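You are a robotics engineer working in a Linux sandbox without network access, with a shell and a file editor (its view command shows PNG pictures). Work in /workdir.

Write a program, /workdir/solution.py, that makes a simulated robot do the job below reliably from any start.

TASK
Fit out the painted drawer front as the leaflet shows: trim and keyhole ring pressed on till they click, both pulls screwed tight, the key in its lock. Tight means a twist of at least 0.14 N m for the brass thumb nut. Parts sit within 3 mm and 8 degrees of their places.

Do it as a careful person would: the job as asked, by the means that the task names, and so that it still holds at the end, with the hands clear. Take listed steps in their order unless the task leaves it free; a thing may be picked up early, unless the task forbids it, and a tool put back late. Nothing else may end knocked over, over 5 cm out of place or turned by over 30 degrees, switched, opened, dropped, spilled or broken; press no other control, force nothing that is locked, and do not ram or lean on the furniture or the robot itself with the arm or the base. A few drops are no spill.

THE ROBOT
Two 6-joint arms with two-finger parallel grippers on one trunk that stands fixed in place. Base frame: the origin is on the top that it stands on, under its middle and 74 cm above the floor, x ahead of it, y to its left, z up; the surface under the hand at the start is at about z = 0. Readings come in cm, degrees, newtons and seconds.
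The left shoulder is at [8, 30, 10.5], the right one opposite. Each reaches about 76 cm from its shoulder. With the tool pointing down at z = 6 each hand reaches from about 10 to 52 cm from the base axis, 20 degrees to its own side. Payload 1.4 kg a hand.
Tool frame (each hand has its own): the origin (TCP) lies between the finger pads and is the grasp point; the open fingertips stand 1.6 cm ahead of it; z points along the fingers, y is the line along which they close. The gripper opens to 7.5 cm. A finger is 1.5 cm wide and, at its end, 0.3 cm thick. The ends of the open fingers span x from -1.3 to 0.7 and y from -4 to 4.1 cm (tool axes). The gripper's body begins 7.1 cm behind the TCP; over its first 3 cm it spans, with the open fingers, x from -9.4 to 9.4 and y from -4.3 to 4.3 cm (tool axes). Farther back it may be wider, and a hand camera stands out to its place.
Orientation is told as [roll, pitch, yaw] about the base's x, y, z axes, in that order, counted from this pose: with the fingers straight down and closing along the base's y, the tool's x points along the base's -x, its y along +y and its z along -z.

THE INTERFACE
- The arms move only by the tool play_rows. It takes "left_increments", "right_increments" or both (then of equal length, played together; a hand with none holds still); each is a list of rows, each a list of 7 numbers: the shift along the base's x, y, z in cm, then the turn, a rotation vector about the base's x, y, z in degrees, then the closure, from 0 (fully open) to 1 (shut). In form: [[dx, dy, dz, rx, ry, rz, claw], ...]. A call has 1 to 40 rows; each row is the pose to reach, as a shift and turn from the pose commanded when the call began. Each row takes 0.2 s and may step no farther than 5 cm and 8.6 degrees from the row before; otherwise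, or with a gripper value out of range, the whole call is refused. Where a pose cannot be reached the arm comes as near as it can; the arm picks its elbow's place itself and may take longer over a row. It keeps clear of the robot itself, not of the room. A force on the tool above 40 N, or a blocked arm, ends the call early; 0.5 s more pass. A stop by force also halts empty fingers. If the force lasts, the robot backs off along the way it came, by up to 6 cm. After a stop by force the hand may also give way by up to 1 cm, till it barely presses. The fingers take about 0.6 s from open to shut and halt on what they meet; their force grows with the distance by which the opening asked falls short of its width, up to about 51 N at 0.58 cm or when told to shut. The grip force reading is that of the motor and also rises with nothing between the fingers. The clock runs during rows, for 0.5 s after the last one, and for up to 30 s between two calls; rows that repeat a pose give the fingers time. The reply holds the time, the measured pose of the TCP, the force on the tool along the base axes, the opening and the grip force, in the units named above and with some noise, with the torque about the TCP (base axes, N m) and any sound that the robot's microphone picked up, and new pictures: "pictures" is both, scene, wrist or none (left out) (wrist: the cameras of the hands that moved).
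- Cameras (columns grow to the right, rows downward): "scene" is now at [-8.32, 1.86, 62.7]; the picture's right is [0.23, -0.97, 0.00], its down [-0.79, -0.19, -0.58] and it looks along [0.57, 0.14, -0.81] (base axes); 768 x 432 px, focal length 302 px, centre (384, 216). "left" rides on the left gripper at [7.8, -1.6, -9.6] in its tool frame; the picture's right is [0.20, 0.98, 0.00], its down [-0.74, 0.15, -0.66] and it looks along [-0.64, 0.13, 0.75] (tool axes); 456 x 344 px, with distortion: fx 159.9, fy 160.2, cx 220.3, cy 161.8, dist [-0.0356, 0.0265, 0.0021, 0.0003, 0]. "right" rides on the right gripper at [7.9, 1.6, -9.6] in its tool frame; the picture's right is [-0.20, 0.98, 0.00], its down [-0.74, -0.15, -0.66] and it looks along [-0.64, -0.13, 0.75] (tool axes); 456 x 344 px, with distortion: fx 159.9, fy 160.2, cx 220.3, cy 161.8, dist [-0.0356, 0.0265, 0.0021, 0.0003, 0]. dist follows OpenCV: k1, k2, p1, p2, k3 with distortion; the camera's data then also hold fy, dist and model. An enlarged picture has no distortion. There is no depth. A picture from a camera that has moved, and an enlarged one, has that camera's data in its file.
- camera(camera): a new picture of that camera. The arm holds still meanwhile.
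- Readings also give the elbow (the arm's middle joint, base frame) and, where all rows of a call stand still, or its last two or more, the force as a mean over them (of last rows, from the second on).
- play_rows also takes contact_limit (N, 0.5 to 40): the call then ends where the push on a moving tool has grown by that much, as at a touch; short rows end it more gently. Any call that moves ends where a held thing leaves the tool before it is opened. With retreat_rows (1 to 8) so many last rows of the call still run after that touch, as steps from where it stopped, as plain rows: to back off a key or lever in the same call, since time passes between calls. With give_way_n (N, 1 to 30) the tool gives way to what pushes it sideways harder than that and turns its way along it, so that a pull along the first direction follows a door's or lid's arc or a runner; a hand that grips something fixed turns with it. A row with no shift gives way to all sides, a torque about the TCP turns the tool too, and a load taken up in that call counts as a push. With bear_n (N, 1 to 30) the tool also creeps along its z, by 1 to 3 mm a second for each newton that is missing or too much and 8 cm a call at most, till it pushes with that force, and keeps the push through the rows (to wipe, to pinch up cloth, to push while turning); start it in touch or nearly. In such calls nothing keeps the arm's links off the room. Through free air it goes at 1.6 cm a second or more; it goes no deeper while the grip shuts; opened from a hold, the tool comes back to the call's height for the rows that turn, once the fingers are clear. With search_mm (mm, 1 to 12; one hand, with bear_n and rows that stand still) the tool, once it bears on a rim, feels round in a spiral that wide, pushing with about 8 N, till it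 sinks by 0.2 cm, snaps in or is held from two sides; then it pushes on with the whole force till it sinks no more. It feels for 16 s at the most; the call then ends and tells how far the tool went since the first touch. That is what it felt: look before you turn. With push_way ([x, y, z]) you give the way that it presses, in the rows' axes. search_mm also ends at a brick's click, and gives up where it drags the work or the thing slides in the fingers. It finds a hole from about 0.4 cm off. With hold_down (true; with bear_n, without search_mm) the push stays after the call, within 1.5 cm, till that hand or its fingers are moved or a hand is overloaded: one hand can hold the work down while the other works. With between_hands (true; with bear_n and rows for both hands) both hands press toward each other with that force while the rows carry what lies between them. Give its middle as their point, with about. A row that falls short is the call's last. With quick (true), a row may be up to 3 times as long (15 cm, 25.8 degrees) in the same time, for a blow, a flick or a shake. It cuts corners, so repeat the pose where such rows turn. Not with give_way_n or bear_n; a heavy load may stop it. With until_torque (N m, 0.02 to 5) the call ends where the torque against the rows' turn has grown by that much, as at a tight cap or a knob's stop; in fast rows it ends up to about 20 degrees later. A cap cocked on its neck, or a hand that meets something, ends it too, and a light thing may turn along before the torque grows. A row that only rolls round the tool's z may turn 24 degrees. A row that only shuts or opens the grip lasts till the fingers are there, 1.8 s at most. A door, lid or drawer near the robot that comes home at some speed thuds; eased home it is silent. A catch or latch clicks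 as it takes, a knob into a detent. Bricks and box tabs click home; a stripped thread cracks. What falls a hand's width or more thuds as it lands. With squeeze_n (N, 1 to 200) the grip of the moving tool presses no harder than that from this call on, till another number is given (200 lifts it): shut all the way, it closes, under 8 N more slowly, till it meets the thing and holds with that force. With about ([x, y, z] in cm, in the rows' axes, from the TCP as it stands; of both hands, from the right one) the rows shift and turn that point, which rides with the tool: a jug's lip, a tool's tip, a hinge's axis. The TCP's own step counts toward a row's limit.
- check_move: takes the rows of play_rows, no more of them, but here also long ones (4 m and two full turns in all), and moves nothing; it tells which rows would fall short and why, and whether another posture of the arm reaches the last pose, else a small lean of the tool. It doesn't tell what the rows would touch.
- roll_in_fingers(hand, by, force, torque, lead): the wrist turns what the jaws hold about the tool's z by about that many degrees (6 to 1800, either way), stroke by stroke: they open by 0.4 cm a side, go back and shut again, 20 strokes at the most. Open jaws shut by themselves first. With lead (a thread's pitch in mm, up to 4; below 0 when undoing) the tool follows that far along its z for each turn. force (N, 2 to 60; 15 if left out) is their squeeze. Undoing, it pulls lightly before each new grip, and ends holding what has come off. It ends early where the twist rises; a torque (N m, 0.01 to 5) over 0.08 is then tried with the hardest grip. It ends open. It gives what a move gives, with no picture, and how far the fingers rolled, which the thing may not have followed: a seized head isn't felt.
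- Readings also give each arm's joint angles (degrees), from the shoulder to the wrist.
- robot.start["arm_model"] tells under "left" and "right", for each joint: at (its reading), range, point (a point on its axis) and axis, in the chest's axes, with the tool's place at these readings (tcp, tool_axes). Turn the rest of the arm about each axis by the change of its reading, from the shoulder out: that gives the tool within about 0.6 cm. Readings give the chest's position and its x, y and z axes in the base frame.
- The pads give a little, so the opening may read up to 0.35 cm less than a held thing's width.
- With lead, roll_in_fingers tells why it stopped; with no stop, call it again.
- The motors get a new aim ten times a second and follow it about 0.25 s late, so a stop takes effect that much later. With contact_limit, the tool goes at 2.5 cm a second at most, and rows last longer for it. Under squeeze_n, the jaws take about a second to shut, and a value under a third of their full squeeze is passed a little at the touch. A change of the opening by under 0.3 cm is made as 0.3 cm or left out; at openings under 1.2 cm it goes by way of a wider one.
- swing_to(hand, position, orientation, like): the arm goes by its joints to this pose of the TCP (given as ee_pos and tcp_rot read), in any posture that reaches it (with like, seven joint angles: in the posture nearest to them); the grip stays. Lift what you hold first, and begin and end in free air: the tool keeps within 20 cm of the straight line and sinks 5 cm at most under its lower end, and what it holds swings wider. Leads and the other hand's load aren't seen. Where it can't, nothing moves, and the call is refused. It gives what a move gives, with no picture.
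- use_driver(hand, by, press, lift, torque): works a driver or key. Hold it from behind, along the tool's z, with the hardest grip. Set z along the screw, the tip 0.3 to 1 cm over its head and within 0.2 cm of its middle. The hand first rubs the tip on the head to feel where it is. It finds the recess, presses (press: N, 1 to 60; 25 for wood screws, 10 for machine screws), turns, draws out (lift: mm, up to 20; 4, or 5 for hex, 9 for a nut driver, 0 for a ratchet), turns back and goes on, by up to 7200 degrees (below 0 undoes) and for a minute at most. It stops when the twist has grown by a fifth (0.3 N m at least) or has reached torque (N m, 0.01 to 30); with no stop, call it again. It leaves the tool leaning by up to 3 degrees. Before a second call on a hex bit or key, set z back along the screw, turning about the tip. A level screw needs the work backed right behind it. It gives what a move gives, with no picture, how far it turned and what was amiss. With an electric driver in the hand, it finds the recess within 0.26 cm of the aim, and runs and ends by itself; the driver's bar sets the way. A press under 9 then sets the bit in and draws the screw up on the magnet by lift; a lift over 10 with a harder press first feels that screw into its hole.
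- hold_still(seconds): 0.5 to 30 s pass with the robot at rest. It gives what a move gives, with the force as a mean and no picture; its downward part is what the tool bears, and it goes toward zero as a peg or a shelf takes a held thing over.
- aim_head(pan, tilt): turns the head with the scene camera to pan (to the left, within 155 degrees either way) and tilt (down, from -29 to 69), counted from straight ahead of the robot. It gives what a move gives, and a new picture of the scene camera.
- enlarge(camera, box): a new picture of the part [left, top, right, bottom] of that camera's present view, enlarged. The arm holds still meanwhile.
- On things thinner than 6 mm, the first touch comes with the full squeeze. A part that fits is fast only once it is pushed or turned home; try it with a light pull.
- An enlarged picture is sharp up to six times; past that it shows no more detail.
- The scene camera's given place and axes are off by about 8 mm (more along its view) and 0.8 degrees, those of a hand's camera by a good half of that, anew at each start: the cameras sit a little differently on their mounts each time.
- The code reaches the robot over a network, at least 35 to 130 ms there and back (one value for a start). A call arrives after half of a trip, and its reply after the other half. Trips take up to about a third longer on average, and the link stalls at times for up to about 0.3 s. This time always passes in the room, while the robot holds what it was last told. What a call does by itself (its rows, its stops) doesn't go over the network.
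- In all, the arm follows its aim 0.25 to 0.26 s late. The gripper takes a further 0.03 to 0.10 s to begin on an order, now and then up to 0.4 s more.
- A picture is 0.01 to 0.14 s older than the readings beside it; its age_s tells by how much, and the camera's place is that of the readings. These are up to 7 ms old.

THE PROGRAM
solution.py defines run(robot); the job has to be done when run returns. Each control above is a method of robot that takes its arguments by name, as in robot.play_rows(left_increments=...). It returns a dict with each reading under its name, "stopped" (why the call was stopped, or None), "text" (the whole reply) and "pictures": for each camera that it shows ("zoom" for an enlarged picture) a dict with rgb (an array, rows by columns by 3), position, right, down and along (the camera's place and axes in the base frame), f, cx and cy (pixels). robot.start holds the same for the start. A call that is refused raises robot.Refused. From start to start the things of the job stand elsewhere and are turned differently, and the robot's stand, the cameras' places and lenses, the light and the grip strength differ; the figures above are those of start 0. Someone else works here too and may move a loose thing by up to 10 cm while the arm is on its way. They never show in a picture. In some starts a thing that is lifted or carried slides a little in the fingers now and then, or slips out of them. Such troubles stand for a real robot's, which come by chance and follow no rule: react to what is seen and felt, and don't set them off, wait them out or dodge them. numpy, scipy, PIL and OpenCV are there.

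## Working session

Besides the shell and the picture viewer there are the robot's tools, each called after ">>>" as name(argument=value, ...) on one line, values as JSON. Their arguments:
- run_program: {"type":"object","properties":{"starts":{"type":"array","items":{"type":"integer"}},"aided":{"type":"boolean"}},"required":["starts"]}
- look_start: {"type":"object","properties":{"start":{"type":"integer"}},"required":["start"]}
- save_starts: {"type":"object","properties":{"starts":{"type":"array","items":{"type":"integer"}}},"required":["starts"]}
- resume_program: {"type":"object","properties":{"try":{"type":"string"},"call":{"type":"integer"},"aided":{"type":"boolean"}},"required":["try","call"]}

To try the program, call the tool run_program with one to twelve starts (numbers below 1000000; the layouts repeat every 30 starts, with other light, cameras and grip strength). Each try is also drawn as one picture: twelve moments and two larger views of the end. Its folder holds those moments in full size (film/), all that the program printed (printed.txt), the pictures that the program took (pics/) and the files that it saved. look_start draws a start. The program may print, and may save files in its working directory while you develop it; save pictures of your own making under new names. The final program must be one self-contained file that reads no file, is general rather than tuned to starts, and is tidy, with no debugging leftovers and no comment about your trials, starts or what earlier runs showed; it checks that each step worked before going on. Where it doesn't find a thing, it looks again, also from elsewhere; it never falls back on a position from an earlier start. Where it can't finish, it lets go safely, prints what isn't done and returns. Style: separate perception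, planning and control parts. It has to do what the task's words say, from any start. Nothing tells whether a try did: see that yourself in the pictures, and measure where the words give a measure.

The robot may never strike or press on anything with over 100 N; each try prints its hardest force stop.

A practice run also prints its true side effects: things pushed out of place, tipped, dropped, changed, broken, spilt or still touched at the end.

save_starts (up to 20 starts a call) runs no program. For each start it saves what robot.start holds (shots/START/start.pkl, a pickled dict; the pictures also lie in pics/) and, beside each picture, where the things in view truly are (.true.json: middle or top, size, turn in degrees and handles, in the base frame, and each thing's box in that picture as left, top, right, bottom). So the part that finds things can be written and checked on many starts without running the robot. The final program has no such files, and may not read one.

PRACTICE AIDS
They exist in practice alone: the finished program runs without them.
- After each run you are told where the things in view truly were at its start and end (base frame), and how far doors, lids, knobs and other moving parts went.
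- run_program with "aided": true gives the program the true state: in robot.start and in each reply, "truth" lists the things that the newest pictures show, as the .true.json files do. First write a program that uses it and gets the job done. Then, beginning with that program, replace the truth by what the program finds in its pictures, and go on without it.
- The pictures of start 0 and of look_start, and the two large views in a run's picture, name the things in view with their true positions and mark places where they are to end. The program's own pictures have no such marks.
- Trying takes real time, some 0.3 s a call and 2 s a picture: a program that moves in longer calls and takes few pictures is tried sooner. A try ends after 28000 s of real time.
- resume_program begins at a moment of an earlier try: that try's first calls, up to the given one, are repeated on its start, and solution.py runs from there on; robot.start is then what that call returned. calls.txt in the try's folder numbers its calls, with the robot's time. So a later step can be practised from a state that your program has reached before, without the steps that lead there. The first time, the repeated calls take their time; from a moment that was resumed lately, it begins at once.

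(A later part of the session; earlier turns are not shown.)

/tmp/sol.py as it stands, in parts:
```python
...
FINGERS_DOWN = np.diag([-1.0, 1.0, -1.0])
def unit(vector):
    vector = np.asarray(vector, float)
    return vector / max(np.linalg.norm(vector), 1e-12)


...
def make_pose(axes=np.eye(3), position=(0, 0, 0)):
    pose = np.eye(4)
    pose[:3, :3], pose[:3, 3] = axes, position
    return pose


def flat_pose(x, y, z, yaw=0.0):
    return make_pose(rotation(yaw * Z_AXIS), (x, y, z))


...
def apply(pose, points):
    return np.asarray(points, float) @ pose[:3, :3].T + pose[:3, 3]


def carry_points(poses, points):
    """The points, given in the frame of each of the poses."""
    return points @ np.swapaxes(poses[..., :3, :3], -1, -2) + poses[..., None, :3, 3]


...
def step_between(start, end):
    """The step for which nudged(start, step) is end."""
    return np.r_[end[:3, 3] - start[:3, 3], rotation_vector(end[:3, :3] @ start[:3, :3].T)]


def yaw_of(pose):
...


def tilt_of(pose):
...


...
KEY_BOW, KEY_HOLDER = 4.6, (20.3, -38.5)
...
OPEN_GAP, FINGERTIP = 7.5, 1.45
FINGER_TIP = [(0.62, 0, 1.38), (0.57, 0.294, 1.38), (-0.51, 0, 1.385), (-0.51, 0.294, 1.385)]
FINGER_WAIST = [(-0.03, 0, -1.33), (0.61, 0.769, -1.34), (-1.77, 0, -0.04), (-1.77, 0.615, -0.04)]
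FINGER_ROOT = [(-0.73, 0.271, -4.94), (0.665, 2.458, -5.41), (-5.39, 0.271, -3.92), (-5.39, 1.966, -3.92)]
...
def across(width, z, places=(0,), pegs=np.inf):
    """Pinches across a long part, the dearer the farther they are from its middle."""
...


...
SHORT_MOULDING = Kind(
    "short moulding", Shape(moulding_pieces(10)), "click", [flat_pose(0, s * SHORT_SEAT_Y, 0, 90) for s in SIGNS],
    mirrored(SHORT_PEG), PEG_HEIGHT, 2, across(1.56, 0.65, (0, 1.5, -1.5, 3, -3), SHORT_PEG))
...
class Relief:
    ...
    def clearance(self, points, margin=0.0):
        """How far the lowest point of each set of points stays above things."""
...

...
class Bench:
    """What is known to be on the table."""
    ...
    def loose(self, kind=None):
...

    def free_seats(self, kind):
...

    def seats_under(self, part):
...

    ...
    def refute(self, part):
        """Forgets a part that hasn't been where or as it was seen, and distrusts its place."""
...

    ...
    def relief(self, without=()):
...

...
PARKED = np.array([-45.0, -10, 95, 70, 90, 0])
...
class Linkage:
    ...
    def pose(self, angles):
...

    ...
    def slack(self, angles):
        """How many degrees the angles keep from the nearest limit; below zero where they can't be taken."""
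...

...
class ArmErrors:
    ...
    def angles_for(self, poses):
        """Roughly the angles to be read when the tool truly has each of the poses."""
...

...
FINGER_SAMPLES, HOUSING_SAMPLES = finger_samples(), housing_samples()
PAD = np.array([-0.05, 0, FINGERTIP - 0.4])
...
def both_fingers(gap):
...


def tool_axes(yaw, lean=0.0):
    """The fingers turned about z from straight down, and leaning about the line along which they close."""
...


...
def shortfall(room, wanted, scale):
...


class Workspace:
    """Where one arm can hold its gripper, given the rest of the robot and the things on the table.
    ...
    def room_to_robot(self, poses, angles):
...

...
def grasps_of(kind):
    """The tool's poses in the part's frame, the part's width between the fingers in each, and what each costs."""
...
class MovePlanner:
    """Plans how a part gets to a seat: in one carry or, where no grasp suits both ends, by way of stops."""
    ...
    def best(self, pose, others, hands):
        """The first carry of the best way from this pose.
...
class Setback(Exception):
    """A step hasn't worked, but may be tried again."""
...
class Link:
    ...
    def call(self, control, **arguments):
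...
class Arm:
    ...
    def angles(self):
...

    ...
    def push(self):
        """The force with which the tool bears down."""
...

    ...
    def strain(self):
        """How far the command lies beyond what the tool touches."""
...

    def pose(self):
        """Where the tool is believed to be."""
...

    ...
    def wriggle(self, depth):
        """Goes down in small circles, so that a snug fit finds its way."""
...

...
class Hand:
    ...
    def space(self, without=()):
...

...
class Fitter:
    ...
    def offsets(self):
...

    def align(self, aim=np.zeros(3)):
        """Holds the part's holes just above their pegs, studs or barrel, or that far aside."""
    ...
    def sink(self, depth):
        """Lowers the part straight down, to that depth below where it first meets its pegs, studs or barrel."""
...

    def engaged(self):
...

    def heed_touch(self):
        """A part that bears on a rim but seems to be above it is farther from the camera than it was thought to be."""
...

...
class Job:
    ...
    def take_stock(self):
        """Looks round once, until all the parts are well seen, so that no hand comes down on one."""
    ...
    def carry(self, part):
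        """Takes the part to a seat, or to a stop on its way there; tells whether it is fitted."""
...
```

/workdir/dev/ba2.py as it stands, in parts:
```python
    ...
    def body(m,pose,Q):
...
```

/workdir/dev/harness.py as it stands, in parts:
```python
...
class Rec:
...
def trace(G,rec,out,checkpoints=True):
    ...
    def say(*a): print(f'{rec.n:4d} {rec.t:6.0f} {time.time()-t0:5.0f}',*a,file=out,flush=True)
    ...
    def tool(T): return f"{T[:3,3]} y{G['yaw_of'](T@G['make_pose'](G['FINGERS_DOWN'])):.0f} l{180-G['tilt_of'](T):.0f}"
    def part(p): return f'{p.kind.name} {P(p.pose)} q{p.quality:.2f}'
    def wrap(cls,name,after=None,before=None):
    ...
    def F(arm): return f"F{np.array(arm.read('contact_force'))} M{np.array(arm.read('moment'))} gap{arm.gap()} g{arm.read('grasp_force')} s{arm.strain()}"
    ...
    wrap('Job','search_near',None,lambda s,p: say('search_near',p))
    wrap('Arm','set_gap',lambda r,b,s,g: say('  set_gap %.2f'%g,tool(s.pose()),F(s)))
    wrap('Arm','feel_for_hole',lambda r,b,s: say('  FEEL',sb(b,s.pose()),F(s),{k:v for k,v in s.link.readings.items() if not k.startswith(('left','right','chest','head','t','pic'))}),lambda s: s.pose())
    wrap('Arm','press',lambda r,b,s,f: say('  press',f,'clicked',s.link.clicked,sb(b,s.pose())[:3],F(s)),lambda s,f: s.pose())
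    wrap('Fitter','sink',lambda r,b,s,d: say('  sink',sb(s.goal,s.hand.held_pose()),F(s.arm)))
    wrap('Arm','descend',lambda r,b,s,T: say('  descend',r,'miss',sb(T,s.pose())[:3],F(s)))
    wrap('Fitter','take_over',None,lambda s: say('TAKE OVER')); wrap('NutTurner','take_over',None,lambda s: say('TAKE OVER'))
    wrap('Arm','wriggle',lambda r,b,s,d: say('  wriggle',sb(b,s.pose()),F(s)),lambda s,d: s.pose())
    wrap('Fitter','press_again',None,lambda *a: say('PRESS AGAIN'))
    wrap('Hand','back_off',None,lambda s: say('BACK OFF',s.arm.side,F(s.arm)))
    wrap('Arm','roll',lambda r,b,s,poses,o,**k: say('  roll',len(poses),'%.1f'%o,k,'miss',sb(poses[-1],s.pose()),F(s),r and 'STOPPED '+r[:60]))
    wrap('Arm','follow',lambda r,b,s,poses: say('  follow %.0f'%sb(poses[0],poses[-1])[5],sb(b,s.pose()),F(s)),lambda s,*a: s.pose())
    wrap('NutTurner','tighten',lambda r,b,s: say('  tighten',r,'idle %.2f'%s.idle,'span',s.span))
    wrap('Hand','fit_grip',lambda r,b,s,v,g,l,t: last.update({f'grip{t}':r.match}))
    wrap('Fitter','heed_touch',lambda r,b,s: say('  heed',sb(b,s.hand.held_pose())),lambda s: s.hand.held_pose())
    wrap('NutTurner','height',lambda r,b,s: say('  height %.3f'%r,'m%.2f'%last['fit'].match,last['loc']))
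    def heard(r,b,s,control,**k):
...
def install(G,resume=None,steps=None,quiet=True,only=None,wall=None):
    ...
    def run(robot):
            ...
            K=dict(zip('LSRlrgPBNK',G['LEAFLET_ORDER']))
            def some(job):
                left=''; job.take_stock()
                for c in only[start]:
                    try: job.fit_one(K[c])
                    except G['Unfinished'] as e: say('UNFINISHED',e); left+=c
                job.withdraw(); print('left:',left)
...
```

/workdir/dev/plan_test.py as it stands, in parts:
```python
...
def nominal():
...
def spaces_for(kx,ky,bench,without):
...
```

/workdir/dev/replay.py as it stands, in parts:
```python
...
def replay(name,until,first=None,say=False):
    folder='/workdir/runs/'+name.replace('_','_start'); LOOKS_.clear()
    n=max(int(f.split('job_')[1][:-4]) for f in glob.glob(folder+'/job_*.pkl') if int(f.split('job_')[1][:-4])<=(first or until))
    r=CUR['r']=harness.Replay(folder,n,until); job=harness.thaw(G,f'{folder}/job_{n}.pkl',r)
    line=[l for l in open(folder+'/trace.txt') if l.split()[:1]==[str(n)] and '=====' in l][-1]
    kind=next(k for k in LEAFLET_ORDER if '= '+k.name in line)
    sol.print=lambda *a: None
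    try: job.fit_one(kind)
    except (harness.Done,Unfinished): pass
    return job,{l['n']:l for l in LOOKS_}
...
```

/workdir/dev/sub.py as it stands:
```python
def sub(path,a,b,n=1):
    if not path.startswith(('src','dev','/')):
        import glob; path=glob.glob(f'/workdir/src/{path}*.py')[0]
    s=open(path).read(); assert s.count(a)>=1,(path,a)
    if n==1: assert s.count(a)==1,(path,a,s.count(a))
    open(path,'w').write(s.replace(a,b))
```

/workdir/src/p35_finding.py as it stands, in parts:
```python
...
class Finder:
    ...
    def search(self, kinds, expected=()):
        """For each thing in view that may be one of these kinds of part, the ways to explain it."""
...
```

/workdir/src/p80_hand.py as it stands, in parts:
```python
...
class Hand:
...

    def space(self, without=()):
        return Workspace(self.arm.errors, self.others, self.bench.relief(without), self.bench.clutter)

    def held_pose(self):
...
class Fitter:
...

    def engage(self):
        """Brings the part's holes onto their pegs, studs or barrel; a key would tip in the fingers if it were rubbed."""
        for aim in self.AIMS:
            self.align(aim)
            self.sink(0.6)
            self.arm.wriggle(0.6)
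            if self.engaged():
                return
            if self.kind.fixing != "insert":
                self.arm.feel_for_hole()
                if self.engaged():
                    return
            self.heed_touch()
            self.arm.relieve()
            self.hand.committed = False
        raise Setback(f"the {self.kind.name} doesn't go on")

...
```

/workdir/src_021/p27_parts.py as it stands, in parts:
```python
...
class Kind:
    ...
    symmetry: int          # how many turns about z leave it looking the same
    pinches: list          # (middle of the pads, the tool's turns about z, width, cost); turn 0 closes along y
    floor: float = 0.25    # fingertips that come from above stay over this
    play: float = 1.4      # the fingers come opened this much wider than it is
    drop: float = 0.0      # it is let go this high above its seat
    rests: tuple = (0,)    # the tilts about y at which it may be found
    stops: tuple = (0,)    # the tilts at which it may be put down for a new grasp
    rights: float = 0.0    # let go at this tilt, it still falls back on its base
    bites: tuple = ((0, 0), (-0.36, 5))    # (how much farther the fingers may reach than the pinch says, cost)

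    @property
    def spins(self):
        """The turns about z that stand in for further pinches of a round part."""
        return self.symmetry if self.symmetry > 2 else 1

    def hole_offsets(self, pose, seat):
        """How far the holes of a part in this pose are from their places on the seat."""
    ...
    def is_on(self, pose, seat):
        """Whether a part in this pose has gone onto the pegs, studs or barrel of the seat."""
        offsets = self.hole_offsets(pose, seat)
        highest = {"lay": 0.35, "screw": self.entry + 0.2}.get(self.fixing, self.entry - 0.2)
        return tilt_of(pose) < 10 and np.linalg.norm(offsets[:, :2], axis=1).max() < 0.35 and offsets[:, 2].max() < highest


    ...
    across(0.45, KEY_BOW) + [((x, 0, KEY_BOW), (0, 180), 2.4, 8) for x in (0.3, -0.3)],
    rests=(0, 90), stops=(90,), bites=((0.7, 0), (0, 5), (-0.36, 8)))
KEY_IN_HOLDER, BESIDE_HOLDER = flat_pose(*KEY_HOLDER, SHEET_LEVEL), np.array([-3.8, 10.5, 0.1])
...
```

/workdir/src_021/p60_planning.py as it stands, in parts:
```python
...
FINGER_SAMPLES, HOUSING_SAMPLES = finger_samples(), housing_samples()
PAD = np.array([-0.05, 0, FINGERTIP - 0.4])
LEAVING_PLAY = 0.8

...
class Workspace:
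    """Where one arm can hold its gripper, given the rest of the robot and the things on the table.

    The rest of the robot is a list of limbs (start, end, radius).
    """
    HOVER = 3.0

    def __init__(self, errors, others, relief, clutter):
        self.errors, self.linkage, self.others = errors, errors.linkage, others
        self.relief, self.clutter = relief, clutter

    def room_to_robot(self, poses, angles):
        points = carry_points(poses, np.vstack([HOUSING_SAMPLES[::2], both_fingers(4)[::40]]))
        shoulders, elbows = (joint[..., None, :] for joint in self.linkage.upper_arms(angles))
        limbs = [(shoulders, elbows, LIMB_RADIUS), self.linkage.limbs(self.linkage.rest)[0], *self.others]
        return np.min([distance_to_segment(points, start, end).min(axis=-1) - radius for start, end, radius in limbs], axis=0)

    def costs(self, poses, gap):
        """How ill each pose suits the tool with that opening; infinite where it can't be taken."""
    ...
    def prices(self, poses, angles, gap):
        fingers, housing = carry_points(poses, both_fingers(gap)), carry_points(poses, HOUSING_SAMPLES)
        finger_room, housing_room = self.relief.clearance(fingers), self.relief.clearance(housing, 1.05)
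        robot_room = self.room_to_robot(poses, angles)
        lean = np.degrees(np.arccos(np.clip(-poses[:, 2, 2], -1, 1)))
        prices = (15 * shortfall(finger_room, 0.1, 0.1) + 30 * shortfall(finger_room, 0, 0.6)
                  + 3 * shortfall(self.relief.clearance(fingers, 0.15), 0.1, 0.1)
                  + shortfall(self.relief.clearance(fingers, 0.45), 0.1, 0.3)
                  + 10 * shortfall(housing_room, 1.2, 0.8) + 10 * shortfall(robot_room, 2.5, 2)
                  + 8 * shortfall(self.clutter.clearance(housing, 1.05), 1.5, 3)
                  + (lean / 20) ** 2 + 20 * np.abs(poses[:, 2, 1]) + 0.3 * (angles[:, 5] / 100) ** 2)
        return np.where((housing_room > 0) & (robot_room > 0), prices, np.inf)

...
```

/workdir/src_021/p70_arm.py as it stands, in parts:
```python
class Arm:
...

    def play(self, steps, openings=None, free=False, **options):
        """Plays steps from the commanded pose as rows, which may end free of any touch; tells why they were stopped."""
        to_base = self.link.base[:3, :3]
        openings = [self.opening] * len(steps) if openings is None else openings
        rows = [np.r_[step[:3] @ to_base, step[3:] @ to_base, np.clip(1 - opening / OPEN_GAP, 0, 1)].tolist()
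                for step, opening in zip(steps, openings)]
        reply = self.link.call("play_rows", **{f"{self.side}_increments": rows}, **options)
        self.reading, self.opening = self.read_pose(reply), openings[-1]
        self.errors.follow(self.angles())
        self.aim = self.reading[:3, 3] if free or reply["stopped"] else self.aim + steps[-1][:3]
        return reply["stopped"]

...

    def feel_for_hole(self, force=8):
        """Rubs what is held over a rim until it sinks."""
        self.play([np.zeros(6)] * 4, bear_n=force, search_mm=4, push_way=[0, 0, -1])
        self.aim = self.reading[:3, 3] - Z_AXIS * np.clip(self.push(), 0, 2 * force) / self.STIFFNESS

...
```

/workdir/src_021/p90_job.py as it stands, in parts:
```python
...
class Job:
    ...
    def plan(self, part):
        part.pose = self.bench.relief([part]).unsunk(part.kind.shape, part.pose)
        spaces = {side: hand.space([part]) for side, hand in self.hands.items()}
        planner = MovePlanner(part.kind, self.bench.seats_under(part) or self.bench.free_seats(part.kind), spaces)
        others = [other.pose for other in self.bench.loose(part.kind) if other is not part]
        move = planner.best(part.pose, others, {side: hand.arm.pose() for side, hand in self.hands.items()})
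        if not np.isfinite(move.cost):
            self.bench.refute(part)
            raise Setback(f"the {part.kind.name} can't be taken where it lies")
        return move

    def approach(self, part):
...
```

View /workdir/pics/o.png

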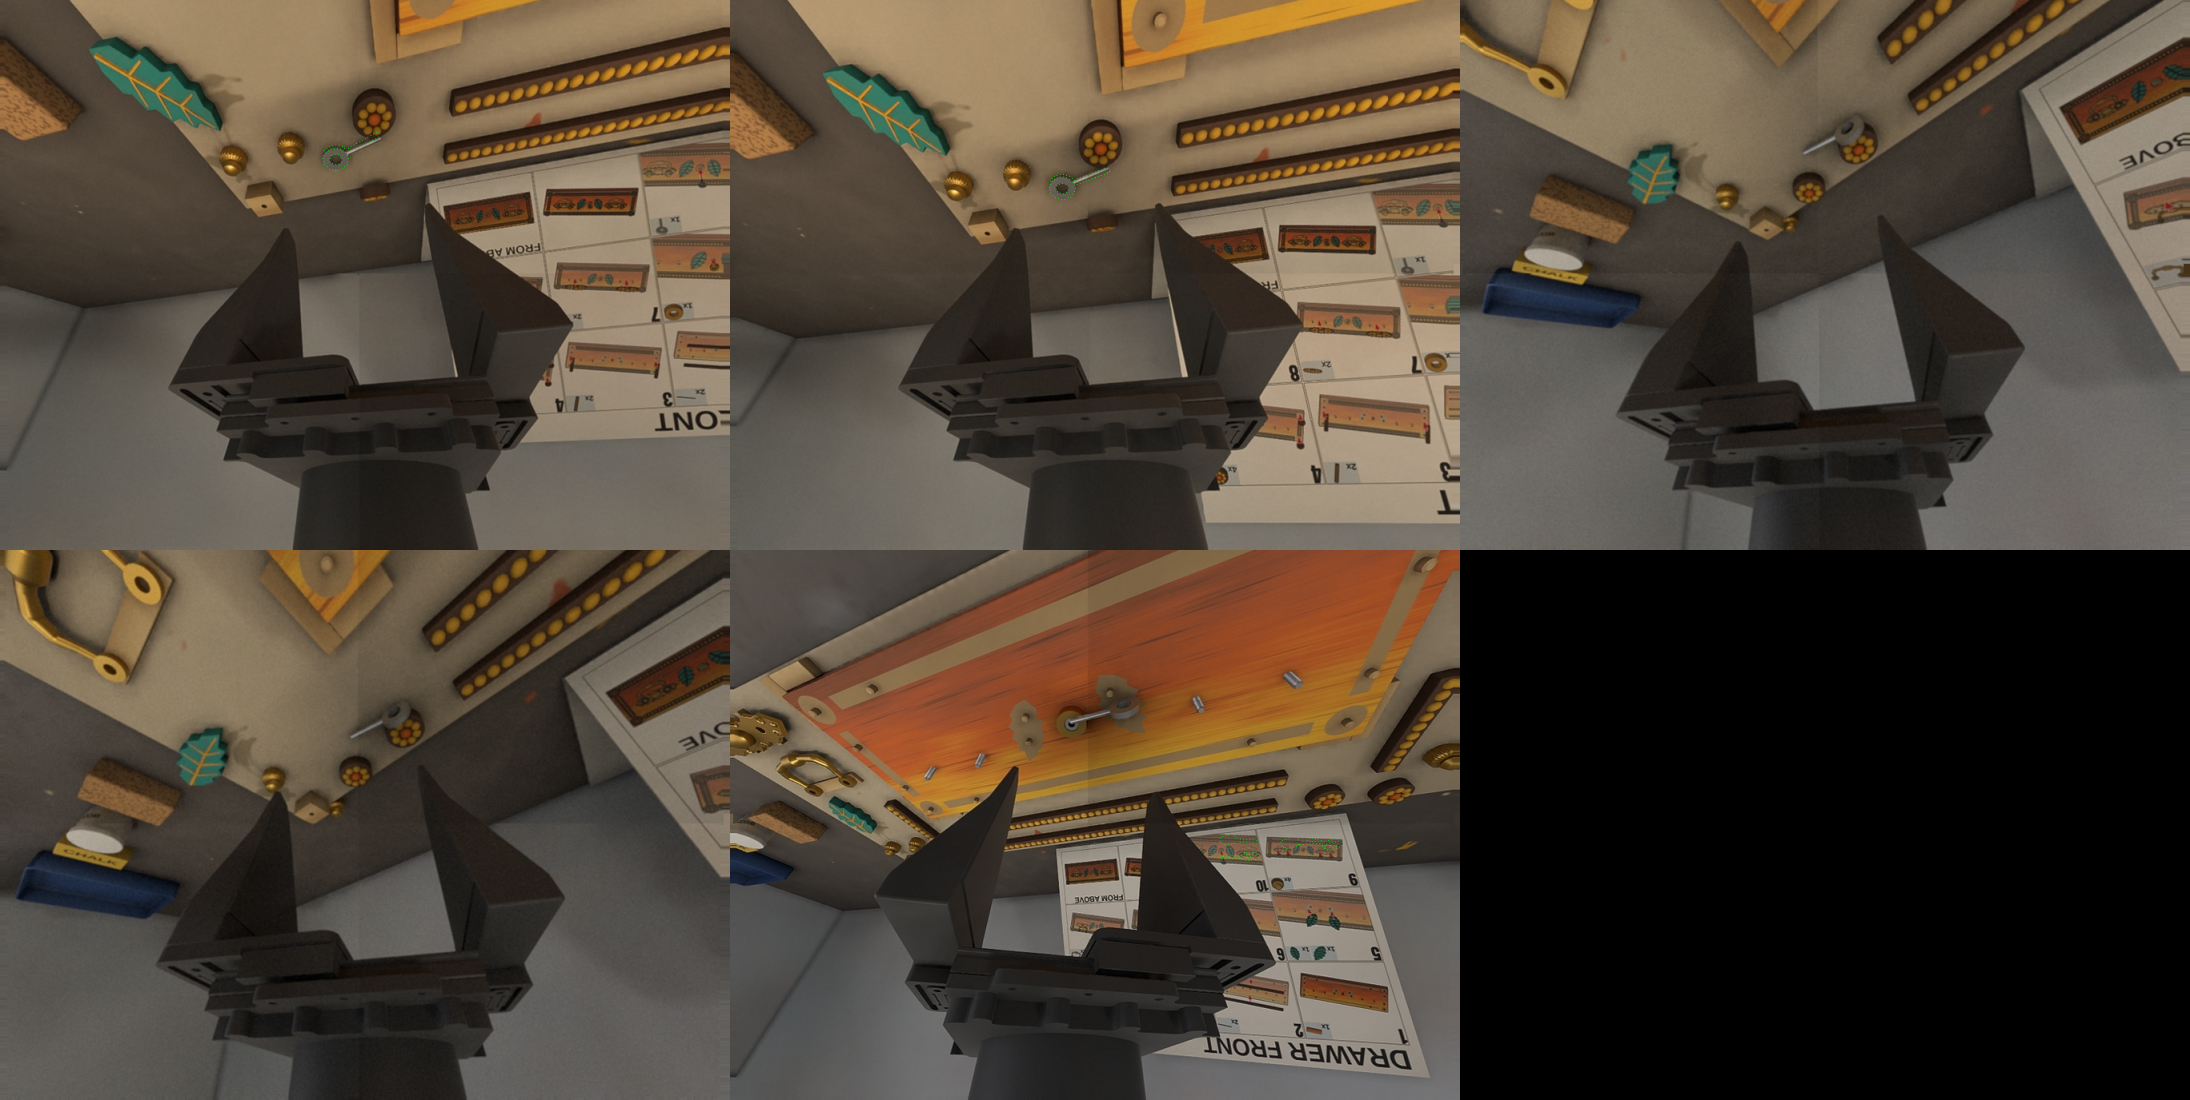

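```bash
cd /workdir; python3 - <<'EOF'
import sys; sys.path.insert(0,'dev')
from sub import sub
# visibility of the key's shaft
sub('p60','''            grasps += [(pose @ flat_pose(0, 0, bite), width, cost + price) for bite, price in kind.bites]
''','''            hiding = 8 * shortfall(tilt_of_way(apply(pose, CAMERA_PLACE)), 26, 10) * (kind.fixing == "insert")
            grasps += [(pose @ flat_pose(0, 0, bite), width, cost + price + hiding) for bite, price in kind.bites]
''')
EOF
grep -n "def tilt_of" -A4 src/p10*.py; sed -n 1,100p src/p10*.py | grep -n "^def "; cd dev; cat > t.py <<'EOF'
from hd import *
for lean in np.arange(-45,46,7.5):
    axes=tool_axes(90,lean); pose=make_pose(axes,np.array([0,0,KEY_BOW])-axes@PAD)@flat_pose(0,0,.7)
    c=apply(pose,np.array([7.9,0,-9.0])); print(lean,round(np.degrees(np.arctan2(np.hypot(*c[:2]),c[2])),1),end=' | ')
EOF
python3 t.py
```

```text
85:def tilt_of(pose):
86-    return np.degrees(np.arccos(np.clip(pose[2, 2], -1, 1)))
87-
88-
89-def turn_onto(source, target):
11:def unit(vector):
16:def rotation(vector):
21:def rotation_vector(matrix):
25:def make_pose(axes=np.eye(3), position=(0, 0, 0)):
31:def flat_pose(x, y, z, yaw=0.0):
35:def inverse(pose):
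39:def apply(pose, points):
43:def carry_points(poses, points):
48:def nudged(pose, step):
53:def shifted(pose, shift):
57:def raised(pose, height):
61:def turned_about(pose, centre, turn):
66:def turns_of(pose, count):
71:def nearest_turn(pose, count, other):
76:def step_between(start, end):
81:def yaw_of(pose):
85:def tilt_of(pose):
89:def turn_onto(source, target):
95:def carried_to(lever):
-45.0 65.4 | -37.5 59.1 | -30.0 53.0 | -22.5 47.0 | -15.0 41.1 | -7.5 35.3 | 0.0 29.7 | 7.5 24.1 | 15.0 18.5 | 22.5 13.0 | 30.0 7.6 | 37.5 2.1 | 45.0 3.4 | 
```

```bash
cd /workdir; python3 - <<'EOF'
import sys; sys.path.insert(0,'dev')
from sub import sub
sub('p60','''            hiding = 8 * shortfall(tilt_of_way(apply(pose, CAMERA_PLACE)), 26, 10) * (kind.fixing == "insert")
''','''            hiding = 8 * shortfall(np.degrees(np.arccos(unit(apply(pose, CAMERA_PLACE))[2])), kind.sight, 10)
''')
sub('p60','''PAD = np.array([-0.05, 0, FINGERTIP - 0.4])
''','''PAD, CAMERA_PLACE = np.array([-0.05, 0, FINGERTIP - 0.4]), np.array([7.9, 0, -9.0])
''')
sub('p27','''    bites: tuple''','''    sight: float = 0.0     # the camera sees its lower end from this many degrees off its axis
    bites: tuple''')
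sub('p27','rests=(0, 90), stops=(90,), bites','rests=(0, 90), stops=(90,), sight=26, bites')
sub('p27','''        return tilt_of(pose) < 10 and np.linalg.norm(offsets[:, :2], axis=1).max() < 0.35 and offsets[:, 2].max() < highest
''','''        aside = np.linalg.norm(offsets[:, :2], axis=1).max()
        return tilt_of(pose) < 10 and aside < (0.6 if self.fixing == "insert" else 0.35) and offsets[:, 2].max() < highest
''')
# gentle rub for the key
sub('p80','''    def engage(self):
        """Brings the part's holes onto their pegs, studs or barrel; a key would tip in the fingers if it were rubbed."""
        for aim in self.AIMS:
            self.align(aim)
            self.sink(0.6)
            self.arm.wriggle(0.6)
            if self.engaged():
                return
            if self.kind.fixing != "insert":
                self.arm.feel_for_hole()
                if self.engaged():
                    return
            self.heed_touch()
''','''    def feel_lightly(self):
        """A key is only rubbed over its lock, as it would tip in the fingers under a firm push."""
        self.sink(0.55)
        if self.arm.rub(lambda: self.offsets()[0, 2] < self.kind.entry - 0.35):
            self.arm.wriggle(0.6)
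        return self.engaged()

    def feel_firmly(self):
        self.sink(0.6)
        self.arm.wriggle(0.6)
        if self.engaged():
            return True
        self.arm.feel_for_hole()
        return self.engaged()

    def engage(self):
        """Brings the part's holes onto their pegs, studs or barrel."""
        for aim in self.AIMS:
            self.align(aim)
            if self.feel_lightly() if self.kind.fixing == "insert" else self.feel_firmly():
                return
            self.heed_touch()
''')
sub('p70','''    def feel_for_hole(self''','''    def rub(self, sunk):
        """Moves the command round in a widening spiral until the tool has sunk, then back over the tool; tells whether it sank."""
        spiral = np.linspace(0.25, 0.85, 42) * np.exp(2j * np.pi * np.arange(42) / 9)
        last = np.zeros(6)
        for points in np.split(np.c_[spiral.real, spiral.imag, np.zeros((42, 4))], 14):
            if sunk():
                break
            self.play(points - last)
            last = points[-1]
        if last.any():
            self.play([-np.r_[self.strain()[:2], np.zeros(4)]])
        return sunk()

    def feel_for_hole(self''')
# the robot's own clearance
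sub('p70','''    def play(self, steps, openings=None, free=False, **options):
        """Plays steps from the commanded pose as rows, which may end free of any touch; tells why they were stopped."""
        to_base = self.link.base[:3, :3]
        openings = [self.opening] * len(steps) if openings is None else openings
        rows = [np.r_[step[:3] @ to_base, step[3:] @ to_base, np.clip(1 - opening / OPEN_GAP, 0, 1)].tolist()
                for step, opening in zip(steps, openings)]
        reply = self.link.call("play_rows", **{f"{self.side}_increments": rows}, **options)
''','''    def rows(self, steps, openings):
        to_base = self.link.base[:3, :3]
        return {f"{self.side}_increments": [
            np.r_[step[:3] @ to_base, step[3:] @ to_base, np.clip(1 - opening / OPEN_GAP, 0, 1)].tolist()
            for step, opening in zip(steps, openings)]}

    def is_kept_from(self, pose, opening):
        """Whether the robot wouldn't let the tool into this pose, so as to keep clear of its own body."""
        first, *others = map(self.linkage.pose, np.linspace(self.angles(), self.errors.angles_for(pose), 10))
        reply = self.link.call("check_move", **self.rows([step_between(first, other) for other in others], [opening] * 9))
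        return bool(re.search(r"9 \\(.*robot's body", reply["text"]))

    def play(self, steps, openings=None, free=False, **options):
        """Plays steps from the commanded pose as rows, which may end free of any touch; tells why they were stopped."""
        openings = [self.opening] * len(steps) if openings is None else openings
        reply = self.link.call("play_rows", **self.rows(steps, openings), **options)
''')
sub('p60','''    The rest of the robot is a list of limbs (start, end, radius).
    """
    HOVER = 3.0

    def __init__(self, errors, others, relief, clutter):
        self.errors, self.linkage, self.others = errors, errors.linkage, others
        self.relief, self.clutter = relief, clutter
''','''    The rest of the robot is a list of limbs (start, end, radius); caution is the price of each centimetre nearer to it.
    """
    HOVER, AMPLE_ROOM = 3.0, 7.0

    def __init__(self, errors, others, relief, clutter, caution):
        self.errors, self.linkage, self.others = errors, errors.linkage, others
        self.relief, self.clutter, self.caution = relief, clutter, caution
''')
sub('p60','''                  + 8 * shortfall(self.clutter''','''                  + self.caution * np.maximum(self.AMPLE_ROOM - robot_room, 0)
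                  + 8 * shortfall(self.clutter''')
sub('p80','''    def space(self, without=()):
        return Workspace(self.arm.errors, self.others, self.bench.relief(without), self.bench.clutter)
''','''    def space(self, without=(), caution=0.0):
        return Workspace(self.arm.errors, self.others, self.bench.relief(without), self.bench.clutter, caution)

    def is_kept_from(self, move):
        """Whether the robot's own care would keep the hand from either end of the carry."""
        tools = np.array([move.tool(), move.goal @ move.grasp])
        rooms = self.space().room_to_robot(tools, self.arm.errors.angles_for(tools))
        return any(self.arm.is_kept_from(tool, move.width + 1.4) for tool in tools[rooms < Workspace.AMPLE_ROOM])
''')
sub('p90','''        spaces = {side: hand.space([part]) for side, hand in self.hands.items()}
        planner = MovePlanner(part.kind, self.bench.seats_under(part) or self.bench.free_seats(part.kind), spaces)
        others = [other.pose for other in self.bench.loose(part.kind) if other is not part]
        move = planner.best(part.pose, others, {side: hand.arm.pose() for side, hand in self.hands.items()})
        if not np.isfinite(move.cost):
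            self.bench.refute(part)
            raise Setback(f"the {part.kind.name} can't be taken where it lies")
        return move
''','''        seats = self.bench.seats_under(part) or self.bench.free_seats(part.kind)
        others = [other.pose for other in self.bench.loose(part.kind) if other is not part]
        tools = {side: hand.arm.pose() for side, hand in self.hands.items()}
        for caution in (0, 1.5, 5, 20):
            spaces = {side: hand.space([part], caution) for side, hand in self.hands.items()}
            move = MovePlanner(part.kind, seats, spaces).best(part.pose, others, tools)
            if np.isfinite(move.cost) and not self.hands[move.side].is_kept_from(move):
                return move
        self.bench.refute(part)
        raise Setback(f"the {part.kind.name} can't be taken where it lies")
''')
sub('dev/harness.py','''    wrap('Fitter','press_again\'''','''    wrap('Arm','rub',lambda r,b,s,f: say('  rub',r,'calls',rec.n-b[1],sb(b[0],s.pose()),F(s)),lambda s,f: (s.pose(),rec.n))
    wrap('Arm','is_kept_from',lambda r,b,s,T,o: say('  kept_from',r,s.side,tool(T)))
    wrap('Fitter','press_again\'''')
sub('dev/harness.py','''            def some(job):
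                left=''; job.take_stock()
                for c in only[start]:
''','''            search=G['Finder'].search; now=['']
            G['Finder'].search=lambda s,kinds,*a: search(s,[G['KEY']] if now[0]=='K' and len(kinds)>1 else kinds,*a)
            def some(job):
                left=''; job.take_stock()
                for c in only[start]:
                    now[0]=c
''')
EOF
grep -n "Workspace(" dev/*.py src/*.py; cat dev/plan_test.py | head -50
```

```text
dev/exp2.py:19:        return Workspace(a.errors,cols,Relief(s.pieces))
dev/plan_test.py:16:    return {s:Workspace(E[s],[pole]+E[o].linkage.limbs(PARKED),bench.relief(without),bench.clutter) for s,o in (('left','right'),('right','left'))}
src/p80_hand.py:22:        return Workspace(self.arm.errors, self.others, self.bench.relief(without), self.bench.clutter, caution)
import sys; sys.path.insert(0,'/workdir/dev')
from hd import *
NAMES={'long moulding':LONG_MOULDING,'short moulding':SHORT_MOULDING,'corner rosette':ROSETTE,'left carved leaf':LEAVES[0],'right carved leaf':LEAVES[1],'brass back plate':PLATE,'brass bail pull':BAIL,'brass thumb nut':NUT,'drawer key':KEY}
def nominal():
    P=[Part(LONG_MOULDING,flat_pose(x,0,-2)) for x in (14.6,19.4)]
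    for s in (1,-1):
        P+=[Part(SHORT_MOULDING,flat_pose(10.8,s*29,-2,90)),Part(ROSETTE,flat_pose(19.3,s*25,-2)),Part(ROSETTE,flat_pose(20.1,s*31.5,-2)),Part(LEAVES[s<0],flat_pose(8.15,s*38.5,-2)),
            Part(PLATE,flat_pose(-7.2,s*34.5,-1.2)),Part(BAIL,flat_pose(1.05,s*33.5,-1.55)),Part(NUT,flat_pose(15.3,s*33.5,-2)),Part(NUT,flat_pose(15.3,s*39,-2))]
    return P+[Part(RING,flat_pose(20.2,38.45,-2)),Part(KEY,KEY_IN_HOLDER)]
def lay(kind,x,y,z,yaw,tilt):
    ax=rotation(yaw*Z_AXIS)@rotation(tilt*Y_AXIS); return make_pose(ax,(x,y,z-(kind.shape.points@ax[2]).min()))
def spaces_for(kx,ky,bench,without):
    st=pickle.load(open('/workdir/shots/0/start.pkl','rb')); base=make_pose(position=(-kx,-ky,-3.4)); chest=make_pose(position=st['chest position'])
    E={s:ArmErrors(Linkage(st['arm_model'][s],base@chest),PARKED) for s in ('left','right')}
    pole=(apply(base,(0,0,0)),apply(base,(-3,0,60)),3.)
    return {s:Workspace(E[s],[pole]+E[o].linkage.limbs(PARKED),bench.relief(without),bench.clutter) for s,o in (('left','right'),('right','left'))}
def lean(T): return np.degrees(np.arccos(-T[2,2].clip(-1,1)))
def whole(kx,ky,edit=None,only=None):
    b=Bench(); b.parts=nominal()
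    if edit: edit(b)
    out=[]
    for kind in LEAFLET_ORDER:
        for part in b.loose(kind):
            if only and kind not in only: part.seat=part.pose=b.free_seats(kind)[0]; continue
            line=f'{kind.name[:6]}'
            for n in range(5):
                t=time.time(); sp=spaces_for(kx,ky,b,[part]); pl=MovePlanner(kind,b.free_seats(kind),sp); m=pl.best(part.pose,[p.pose for p in b.loose(kind) if p is not part],{s:x.linkage.pose(PARKED) for s,x in sp.items()})
                line+=f' {m.side[0]}{m.cost:.0f}({lean(m.tool()):.0f}>{lean(m.goal@m.grasp):.0f})'
                if not np.isfinite(m.cost): line+=' FAIL'; break
                if m.seat is not None: break
                line+=f'@{m.goal[:3,3].round(0).astype(int).tolist()}t{tilt_of(m.goal):.0f} {time.time()-t:.1f}s'
                part.pose=m.goal if tilt_of(m.goal)>80 or kind.spins==1 else flat_pose(*m.goal[:2,3],apply(m.goal,kind.shape.points)[:,2].min()-.1)
            part.seat=part.pose=m.seat if m.seat is not None else b.free_seats(kind)[0]; out.append(line)
    print(kx,ky,' | '.join(out))
if __name__=='__main__':
    for kx,ky in ((29.2,2),(29.2,22),(29.2,-18),(24.2,12),(29.2,12)): whole(kx,ky)
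```

```bash
cd /workdir/dev; sed -i 's/def spaces_for(kx,ky,bench,without):/def spaces_for(kx,ky,bench,without,caution=0):/; s/bench.relief(without),bench.clutter) for/bench.relief(without),bench.clutter,caution) for/' plan_test.py; cat > t.py <<'EOF'
from plan_test import *
b=Bench(); b.parts=nominal()
part=[p for p in b.parts if p.kind is SHORT_MOULDING][1]; part.pose=flat_pose(-12.19,-29.38,-3.37,177)
for c in (0,1.5,5,20):
    t=time.time(); sp=spaces_for(29.2,2,b,[part],c); m=MovePlanner(part.kind,b.free_seats(part.kind),sp).best(part.pose,[],{s:x.linkage.pose(PARKED) for s,x in sp.items()})
    T=np.array([m.tool(),m.goal@m.grasp]); x=sp[m.side]
    print(c,m.side,'%.1f'%m.cost,m.aside,T[0,:3,3],lean(T[0]).round(),'->',m.seat is not None,T[1,:3,3],lean(T[1]).round(),'room',x.room_to_robot(T,x.errors.angles_for(T)),'finger',x.relief.clearance(carry_points(T,both_fingers(2.96))),'%.1fs'%(time.time()-t))
EOF
python3 t.py; sed -n 1,70p ../src/p25*.py
```

```text
0 right 44.3 -0.48 [-12.852 -32.832  -1.609] 30.0 -> False [ 6.741 -5.015  1.861] 30.0 room [ 0.052 19.966] finger [0.057 0.35 ] 0.9s
1.5 right 54.8 -0.48 [-12.852 -32.832  -1.609] 30.0 -> False [ 6.741 -5.015  1.861] 30.0 room [ 0.052 19.966] finger [0.057 0.35 ] 0.7s
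5 right 79.1 -0.48 [-12.852 -32.832  -1.609] 30.0 -> False [ 6.741 -5.015  1.861] 30.0 room [ 0.052 19.966] finger [0.057 0.35 ] 0.7s
20 right 145.9 -0.48 [-11.614 -27.552  -1.585] 23.0 -> True [  1.856 -22.1     1.785] 23.0 room [2.696 8.604] finger [-1.12  0.25] 0.7s


# ======================================================================================
# Models: the kit, its parts and the gripper
# The kit frame has its origin on the middle of the board's top, x away from the robot, y to its left.
# ======================================================================================

SHEET_LEVEL, TABLE_LEVEL = -2.0, -3.4
SHEET_OUTLINE, BOARD_OUTLINE = rectangle(16.44, 41.93, (5.78, 0)), rectangle(8.95, 23.94)
SIGNS = (1, -1)
LONG_SEAT_X, SHORT_SEAT_Y, LONG_PEG, SHORT_PEG = 7.1, 22.1, 15.0, 3.0
STUD_X, STUD_YS, STUD_HEIGHT = 1.6, (10.3, 16.7), 1.75
BARREL, BARREL_HEIGHT, LOCK_DEPTH = (0.4, 0.0), 0.8, 2.0
PEG_HEIGHT = 0.69
LEAF_SEAT = (0.555, 4.42)
LEAF_PEGS = ((1.3, 4.7), (-1.1, 3.8))
LEAF_OUTLINE = np.c_[
    [3.59, 2.12, 1.89, 0.81, 0.30, -0.59, -1.20, -1.90, -2.41, -3.19,
     -3.49, -2.27, -1.32, -0.80, 0.18, 0.81, 1.49, 2.11, 2.50, 3.00],
    [1.72, 1.54, 2.11, 1.65, 2.12, 1.45, 1.71, 0.85, 0.92, -0.14,
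     -1.35, -2.04, -1.65, -2.12, -1.46, -1.72, -0.86, -0.91, 0.04, 0.25]]
PLATE_QUARTER = np.array([(1.4, 0.6), (1.7, 1.42), (1.2, 2.2), (1.68, 3.12), (1.19, 4.0), (1.29, 4.71), (0.58, 5.42)])
PLATE_THICKNESS, EYE_THICKNESS, EYE_SPACING = 0.5, 0.6, 3.2
KEY_BOW, KEY_HOLDER = 4.6, (20.3, -38.5)
LEAFLET_LEAN = 33


def peg(centre):
    return (lathe([(0.3, 0), (0.3, PEG_HEIGHT - 0.11)], "peg", centre, 20)
            + lathe([(0.3, PEG_HEIGHT - 0.11), (0.2, PEG_HEIGHT)], "peg_top", centre, 20))


def board_pieces():
    pieces = prism(BOARD_OUTLINE, SHEET_LEVEL, 0, "paint", "paint_side", weight=0)[:-1]
    pieces += face(BOARD_OUTLINE, 0, "paint", weight=0.3)
    pegs = []
    for s in SIGNS:
        pieces += face(rectangle(0.63, 19.73, (s * LONG_SEAT_X, 0)), 0, "bare")
        pieces += face(rectangle(4.73, 0.63, (0, s * SHORT_SEAT_Y)), 0, "bare")
        pieces += face((0.87 * LEAF_OUTLINE + [0.5, 4.445]) * [1, s], 0, "bare")
        pegs += [(x, s * y) for x, y in LEAF_PEGS]
        for t in SIGNS:
            pieces += face(circle(1.405, (s * LONG_SEAT_X, t * SHORT_SEAT_Y)), 0, "bare")
            pegs += [(s * LONG_SEAT_X, t * SHORT_SEAT_Y), (s * LONG_SEAT_X, t * LONG_PEG),
                     (s * SHORT_PEG, t * SHORT_SEAT_Y)]
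        for y in STUD_YS:
            pieces += lathe([(0.3, 0), (0.3, STUD_HEIGHT - 0.23), (0.2, STUD_HEIGHT)], "steel", (STUD_X, s * y), 20)
    pieces += [piece for centre in pegs for piece in peg(centre)]
    pieces += lathe([(0.584, 0), (0.584, BARREL_HEIGHT)], "barrel", BARREL)
    pieces += face(circle(0.584, BARREL), BARREL_HEIGHT, "bright_steel") + face(circle(0.29, BARREL), BARREL_HEIGHT, "hole")
    return pieces


def block(half_x, half_y, centre, height, weight=0.0):
    return prism(rectangle(half_x, half_y, centre), SHEET_LEVEL, SHEET_LEVEL + height, "block", "block_side", weight=weight)


def sheet_pieces():
    """The plywood sheet with the jig round the board and the rests of the pulls and the key."""
    pieces = prism(SHEET_OUTLINE, TABLE_LEVEL, SHEET_LEVEL, "sheet", "ply_edge", weight=0)[:-1]
    pieces += face(SHEET_OUTLINE, SHEET_LEVEL, "sheet", weight=0.5)
    for s in SIGNS:
        pieces += block(0.8, 4.29, (1.1, s * 33.5), 0.45, 0.3)
        for t in SIGNS:
            pieces += block(0.6, 2.5, (s * 9.6, t * 21.5), 1.0) + block(2.5, 0.6, (s * 6.5, t * 24.6), 1.0)
            pieces += block(2.08, 0.29, (-7.2, s * 34.5 + t * 2.2), 0.8)
    return pieces + block(1.4, 1.4, KEY_HOLDER, 2.0, 0.5)


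def moulding_pieces(length):
```

```bash
cd /workdir/dev; cat > t.py <<'EOF'
from plan_test import *
b=Bench(); b.parts=nominal()
part=[p for p in b.parts if p.kind is SHORT_MOULDING][1]; part.pose=flat_pose(-12.19,-29.38,-3.37,177)
print([(p.kind.name,p.pose[:2,3]) for p in b.parts if np.linalg.norm(p.pose[:2,3]-part.pose[:2,3])<12])
sp=spaces_for(29.2,2,b,[part],0)
old=SHORT_MOULDING.pinches; SHORT_MOULDING.pinches=across(1.56,.65,(0,1.5,-1.5,3,-3,4.2,-4.2),3)
G,W,C=grasps_of(SHORT_MOULDING)
out=[]
for side,x in sp.items():
  for aside in (0,.48,-.48):
    T=part.pose@G@flat_pose(0,aside,0); q=x.errors.angles_for(T); sl=x.linkage.slack(q)
    f=x.relief.clearance(carry_points(T,both_fingers(2.96))); h=x.relief.clearance(carry_points(T,HOUSING_SAMPLES),1.05); r=x.room_to_robot(T,q)
    for i in np.flatnonzero((sl>-6)&(f>-.1)&(h>0)): out.append((r[i],side,aside,T[i],f[i],h[i],sl[i],C[i]))
out.sort(key=lambda o:-o[0])
for o in out[:22]: print('room %.1f'%o[0],o[1],o[2],o[3][:3,3],'yaw %.0f'%yaw_of(o[3]@make_pose(FINGERS_DOWN)),'zdir',o[3][:3,2],'f %.2f h %.1f sl %.0f c %.1f'%o[4:])
print(len(out)); print(FINGER_TIP,FINGER_WAIST,FINGER_ROOT)
EOF
python3 t.py
```

```text
[('short moulding', array([-12.19, -29.38])), ('back plate', array([ -7.2, -34.5]))]
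room 0.6 right -0.48 [-12.914 -34.03   -1.609] yaw -93 zdir [ 0.026  0.499 -0.866] f 0.06 h 3.4 sl 21 c 13.4
room 0.6 right -0.48 [-12.924 -34.21   -1.297] yaw -93 zdir [ 0.026  0.499 -0.866] f 0.37 h 3.7 sl 22 c 18.4
room 0.5 left -0.48 [-12.718 -30.285  -1.554] yaw -93 zdir [-0.026 -0.499 -0.866] f -0.07 h 0.8 sl 17 c 2.1
room 0.5 left -0.48 [-12.709 -30.106  -1.242] yaw -93 zdir [-0.026 -0.499 -0.866] f -0.10 h 1.2 sl 18 c 7.1
room 0.1 right -0.48 [-12.852 -32.832  -1.609] yaw -93 zdir [ 0.026  0.499 -0.866] f 0.06 h 3.4 sl 19 c 7.2
room -0.0 right -0.48 [-12.861 -33.012  -1.297] yaw -93 zdir [ 0.026  0.499 -0.866] f 0.37 h 3.7 sl 19 c 12.2
room -0.0 right -0.48 [-12.908 -33.904  -1.585] yaw -93 zdir [ 0.02   0.382 -0.924] f 0.28 h 4.2 sl 19 c 13.4
room -0.1 right -0.48 [-12.915 -34.042  -1.253] yaw -93 zdir [ 0.02   0.382 -0.924] f 0.61 h 4.5 sl 19 c 18.4
room -0.4 right -0.48 [-12.752 -30.94   -1.616] yaw -93 zdir [ 0.007  0.13  -0.991] f 0.01 h 4.6 sl 13 c 2.1
room -0.5 right -0.48 [-12.845 -32.706  -1.585] yaw -93 zdir [ 0.02   0.382 -0.924] f 0.28 h 3.4 sl 17 c 7.2
room -0.5 right -0.48 [-12.755 -30.987  -1.259] yaw -93 zdir [ 0.007  0.13  -0.991] f 0.36 h 5.0 sl 14 c 7.1
room -0.5 right 0.48 [-12.892 -33.599  -1.67 ] yaw 87 zdir [ 0.  0. -1.] f 0.16 h 5.1 sl 13 c 13.4
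room -0.6 right -0.48 [-12.901 -33.772  -1.587] yaw -93 zdir [ 0.014  0.258 -0.966] f 0.28 h 5.0 sl 17 c 13.4
room -0.6 right -0.48 [-12.852 -32.843  -1.253] yaw -93 zdir [ 0.02   0.382 -0.924] f 0.61 h 3.7 sl 18 c 12.2
room -0.6 right 0.48 [-12.836 -32.537  -1.601] yaw 87 zdir [ 0.007  0.13  -0.991] f 0.20 h 5.0 sl 14 c 7.2
room -0.6 right 0.48 [-12.885 -33.462  -1.616] yaw 87 zdir [-0.007 -0.13  -0.991] f 0.01 h 4.3 sl 14 c 13.4
room -0.6 right -0.48 [-12.824 -32.301  -1.67 ] yaw -93 zdir [ 0.  0. -1.] f 0.28 h 5.1 sl 14 c 7.2
room -0.7 right 0.48 [-12.709 -30.102  -1.242] yaw 87 zdir [ 0.026  0.499 -0.866] f 0.10 h 3.2 sl 11 c 5.0
room -0.7 right -0.48 [-12.906 -33.865  -1.24 ] yaw -93 zdir [ 0.014  0.258 -0.966] f 0.63 h 5.3 sl 17 c 18.4
room -0.7 right 0.48 [-12.892 -33.599  -1.31 ] yaw 87 zdir [ 0.  0. -1.] f 0.52 h 5.5 sl 14 c 18.4
room -0.7 right 0.48 [-12.765 -31.172  -1.559] yaw 87 zdir [ 0.014  0.258 -0.966] f -0.07 h 4.8 sl 14 c 2.1
room -0.7 right 0.48 [-12.839 -32.584  -1.245] yaw 87 zdir [ 0.007  0.13  -0.991] f 0.56 h 5.4 sl 14 c 12.2
83
[(0.62, 0, 1.38), (0.57, 0.294, 1.38), (-0.51, 0, 1.385), (-0.51, 0.294, 1.385)] [(-0.03, 0, -1.33), (0.61, 0.769, -1.34), (-1.77, 0, -0.04), (-1.77, 0.615, -0.04)] [(-0.73, 0.271, -4.94), (0.665, 2.458, -5.41), (-5.39, 0.271, -3.92), (-5.39, 1.966, -3.92)]
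```

```bash
cd /workdir; for f in runs/02[01]_start*/trace.txt; do awk -v f=$(echo $f | sed 's/runs\///; s/\/trace.txt//') '/ plan /{for(i=1;i<=NF;i++) if($i=="cost" && $(i+1)>14) print f,$1,$5,$6,$(i-1),$(i+1)}' $f | awk '!s[$1 $3 $4]++'; done | head -40; sed -n 70,84p src/p25*.py; sed -n 1,98p src/p20*.py | grep -n "skin" 
```

```text
020_start0 1066 thumb nut left 16.8
020_start1 741 thumb nut left 30.1
020_start11 205 rosette [26.86 left 38.4
020_start11 225 rosette [ left 31.4
020_start11 2255 thumb nut left 14.1
020_start12 93 short moulding left 20.3
020_start12 1059 thumb nut left 23.3
020_start14 662 thumb nut left 21.2
020_start16 335 rosette [22.85 left 14.3
020_start16 1023 back plate right 36.6
020_start16 1503 thumb nut left 23.7
020_start17 588 back plate left 43.9
020_start17 716 thumb nut left 35.7
020_start17 1289 key [ right 48.1
020_start2 752 back plate left 23.8
020_start2 1833 thumb nut right 21.7
020_start4 591 thumb nut left 31.9
020_start5 739 thumb nut left 15.2
021_start1 311 thumb nut left 28.9
021_start11 59 rosette [26.84 left 38.2
021_start11 62 rosette [26.79 left 32.6
021_start11 65 rosette [26.81 left 33.7
021_start12 40 short moulding right 26.3
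def moulding_pieces(length):
    pieces = prism(rectangle(0.785, length / 2 - 0.02), 0, 1.03, "walnut", "walnut_side")
    for y in np.linspace(-1, 1, length) * (length / 2 - 0.595):
        pieces += bead(0.437, 1.14, 0.22, "gold", (0, y))
    return pieces


def disc(radius, height, side, end):
    return face(circle(radius), 0, end, -1) + lathe([(radius, 0), (radius, height)], side) + face(circle(radius), height, end)


def washer(radius, bore, height, side, end):
    return disc(radius, height, side, end) + face(circle(bore), height, "bore") + face(circle(bore), 0, "bore", -1)


85:    def skin(self):
```

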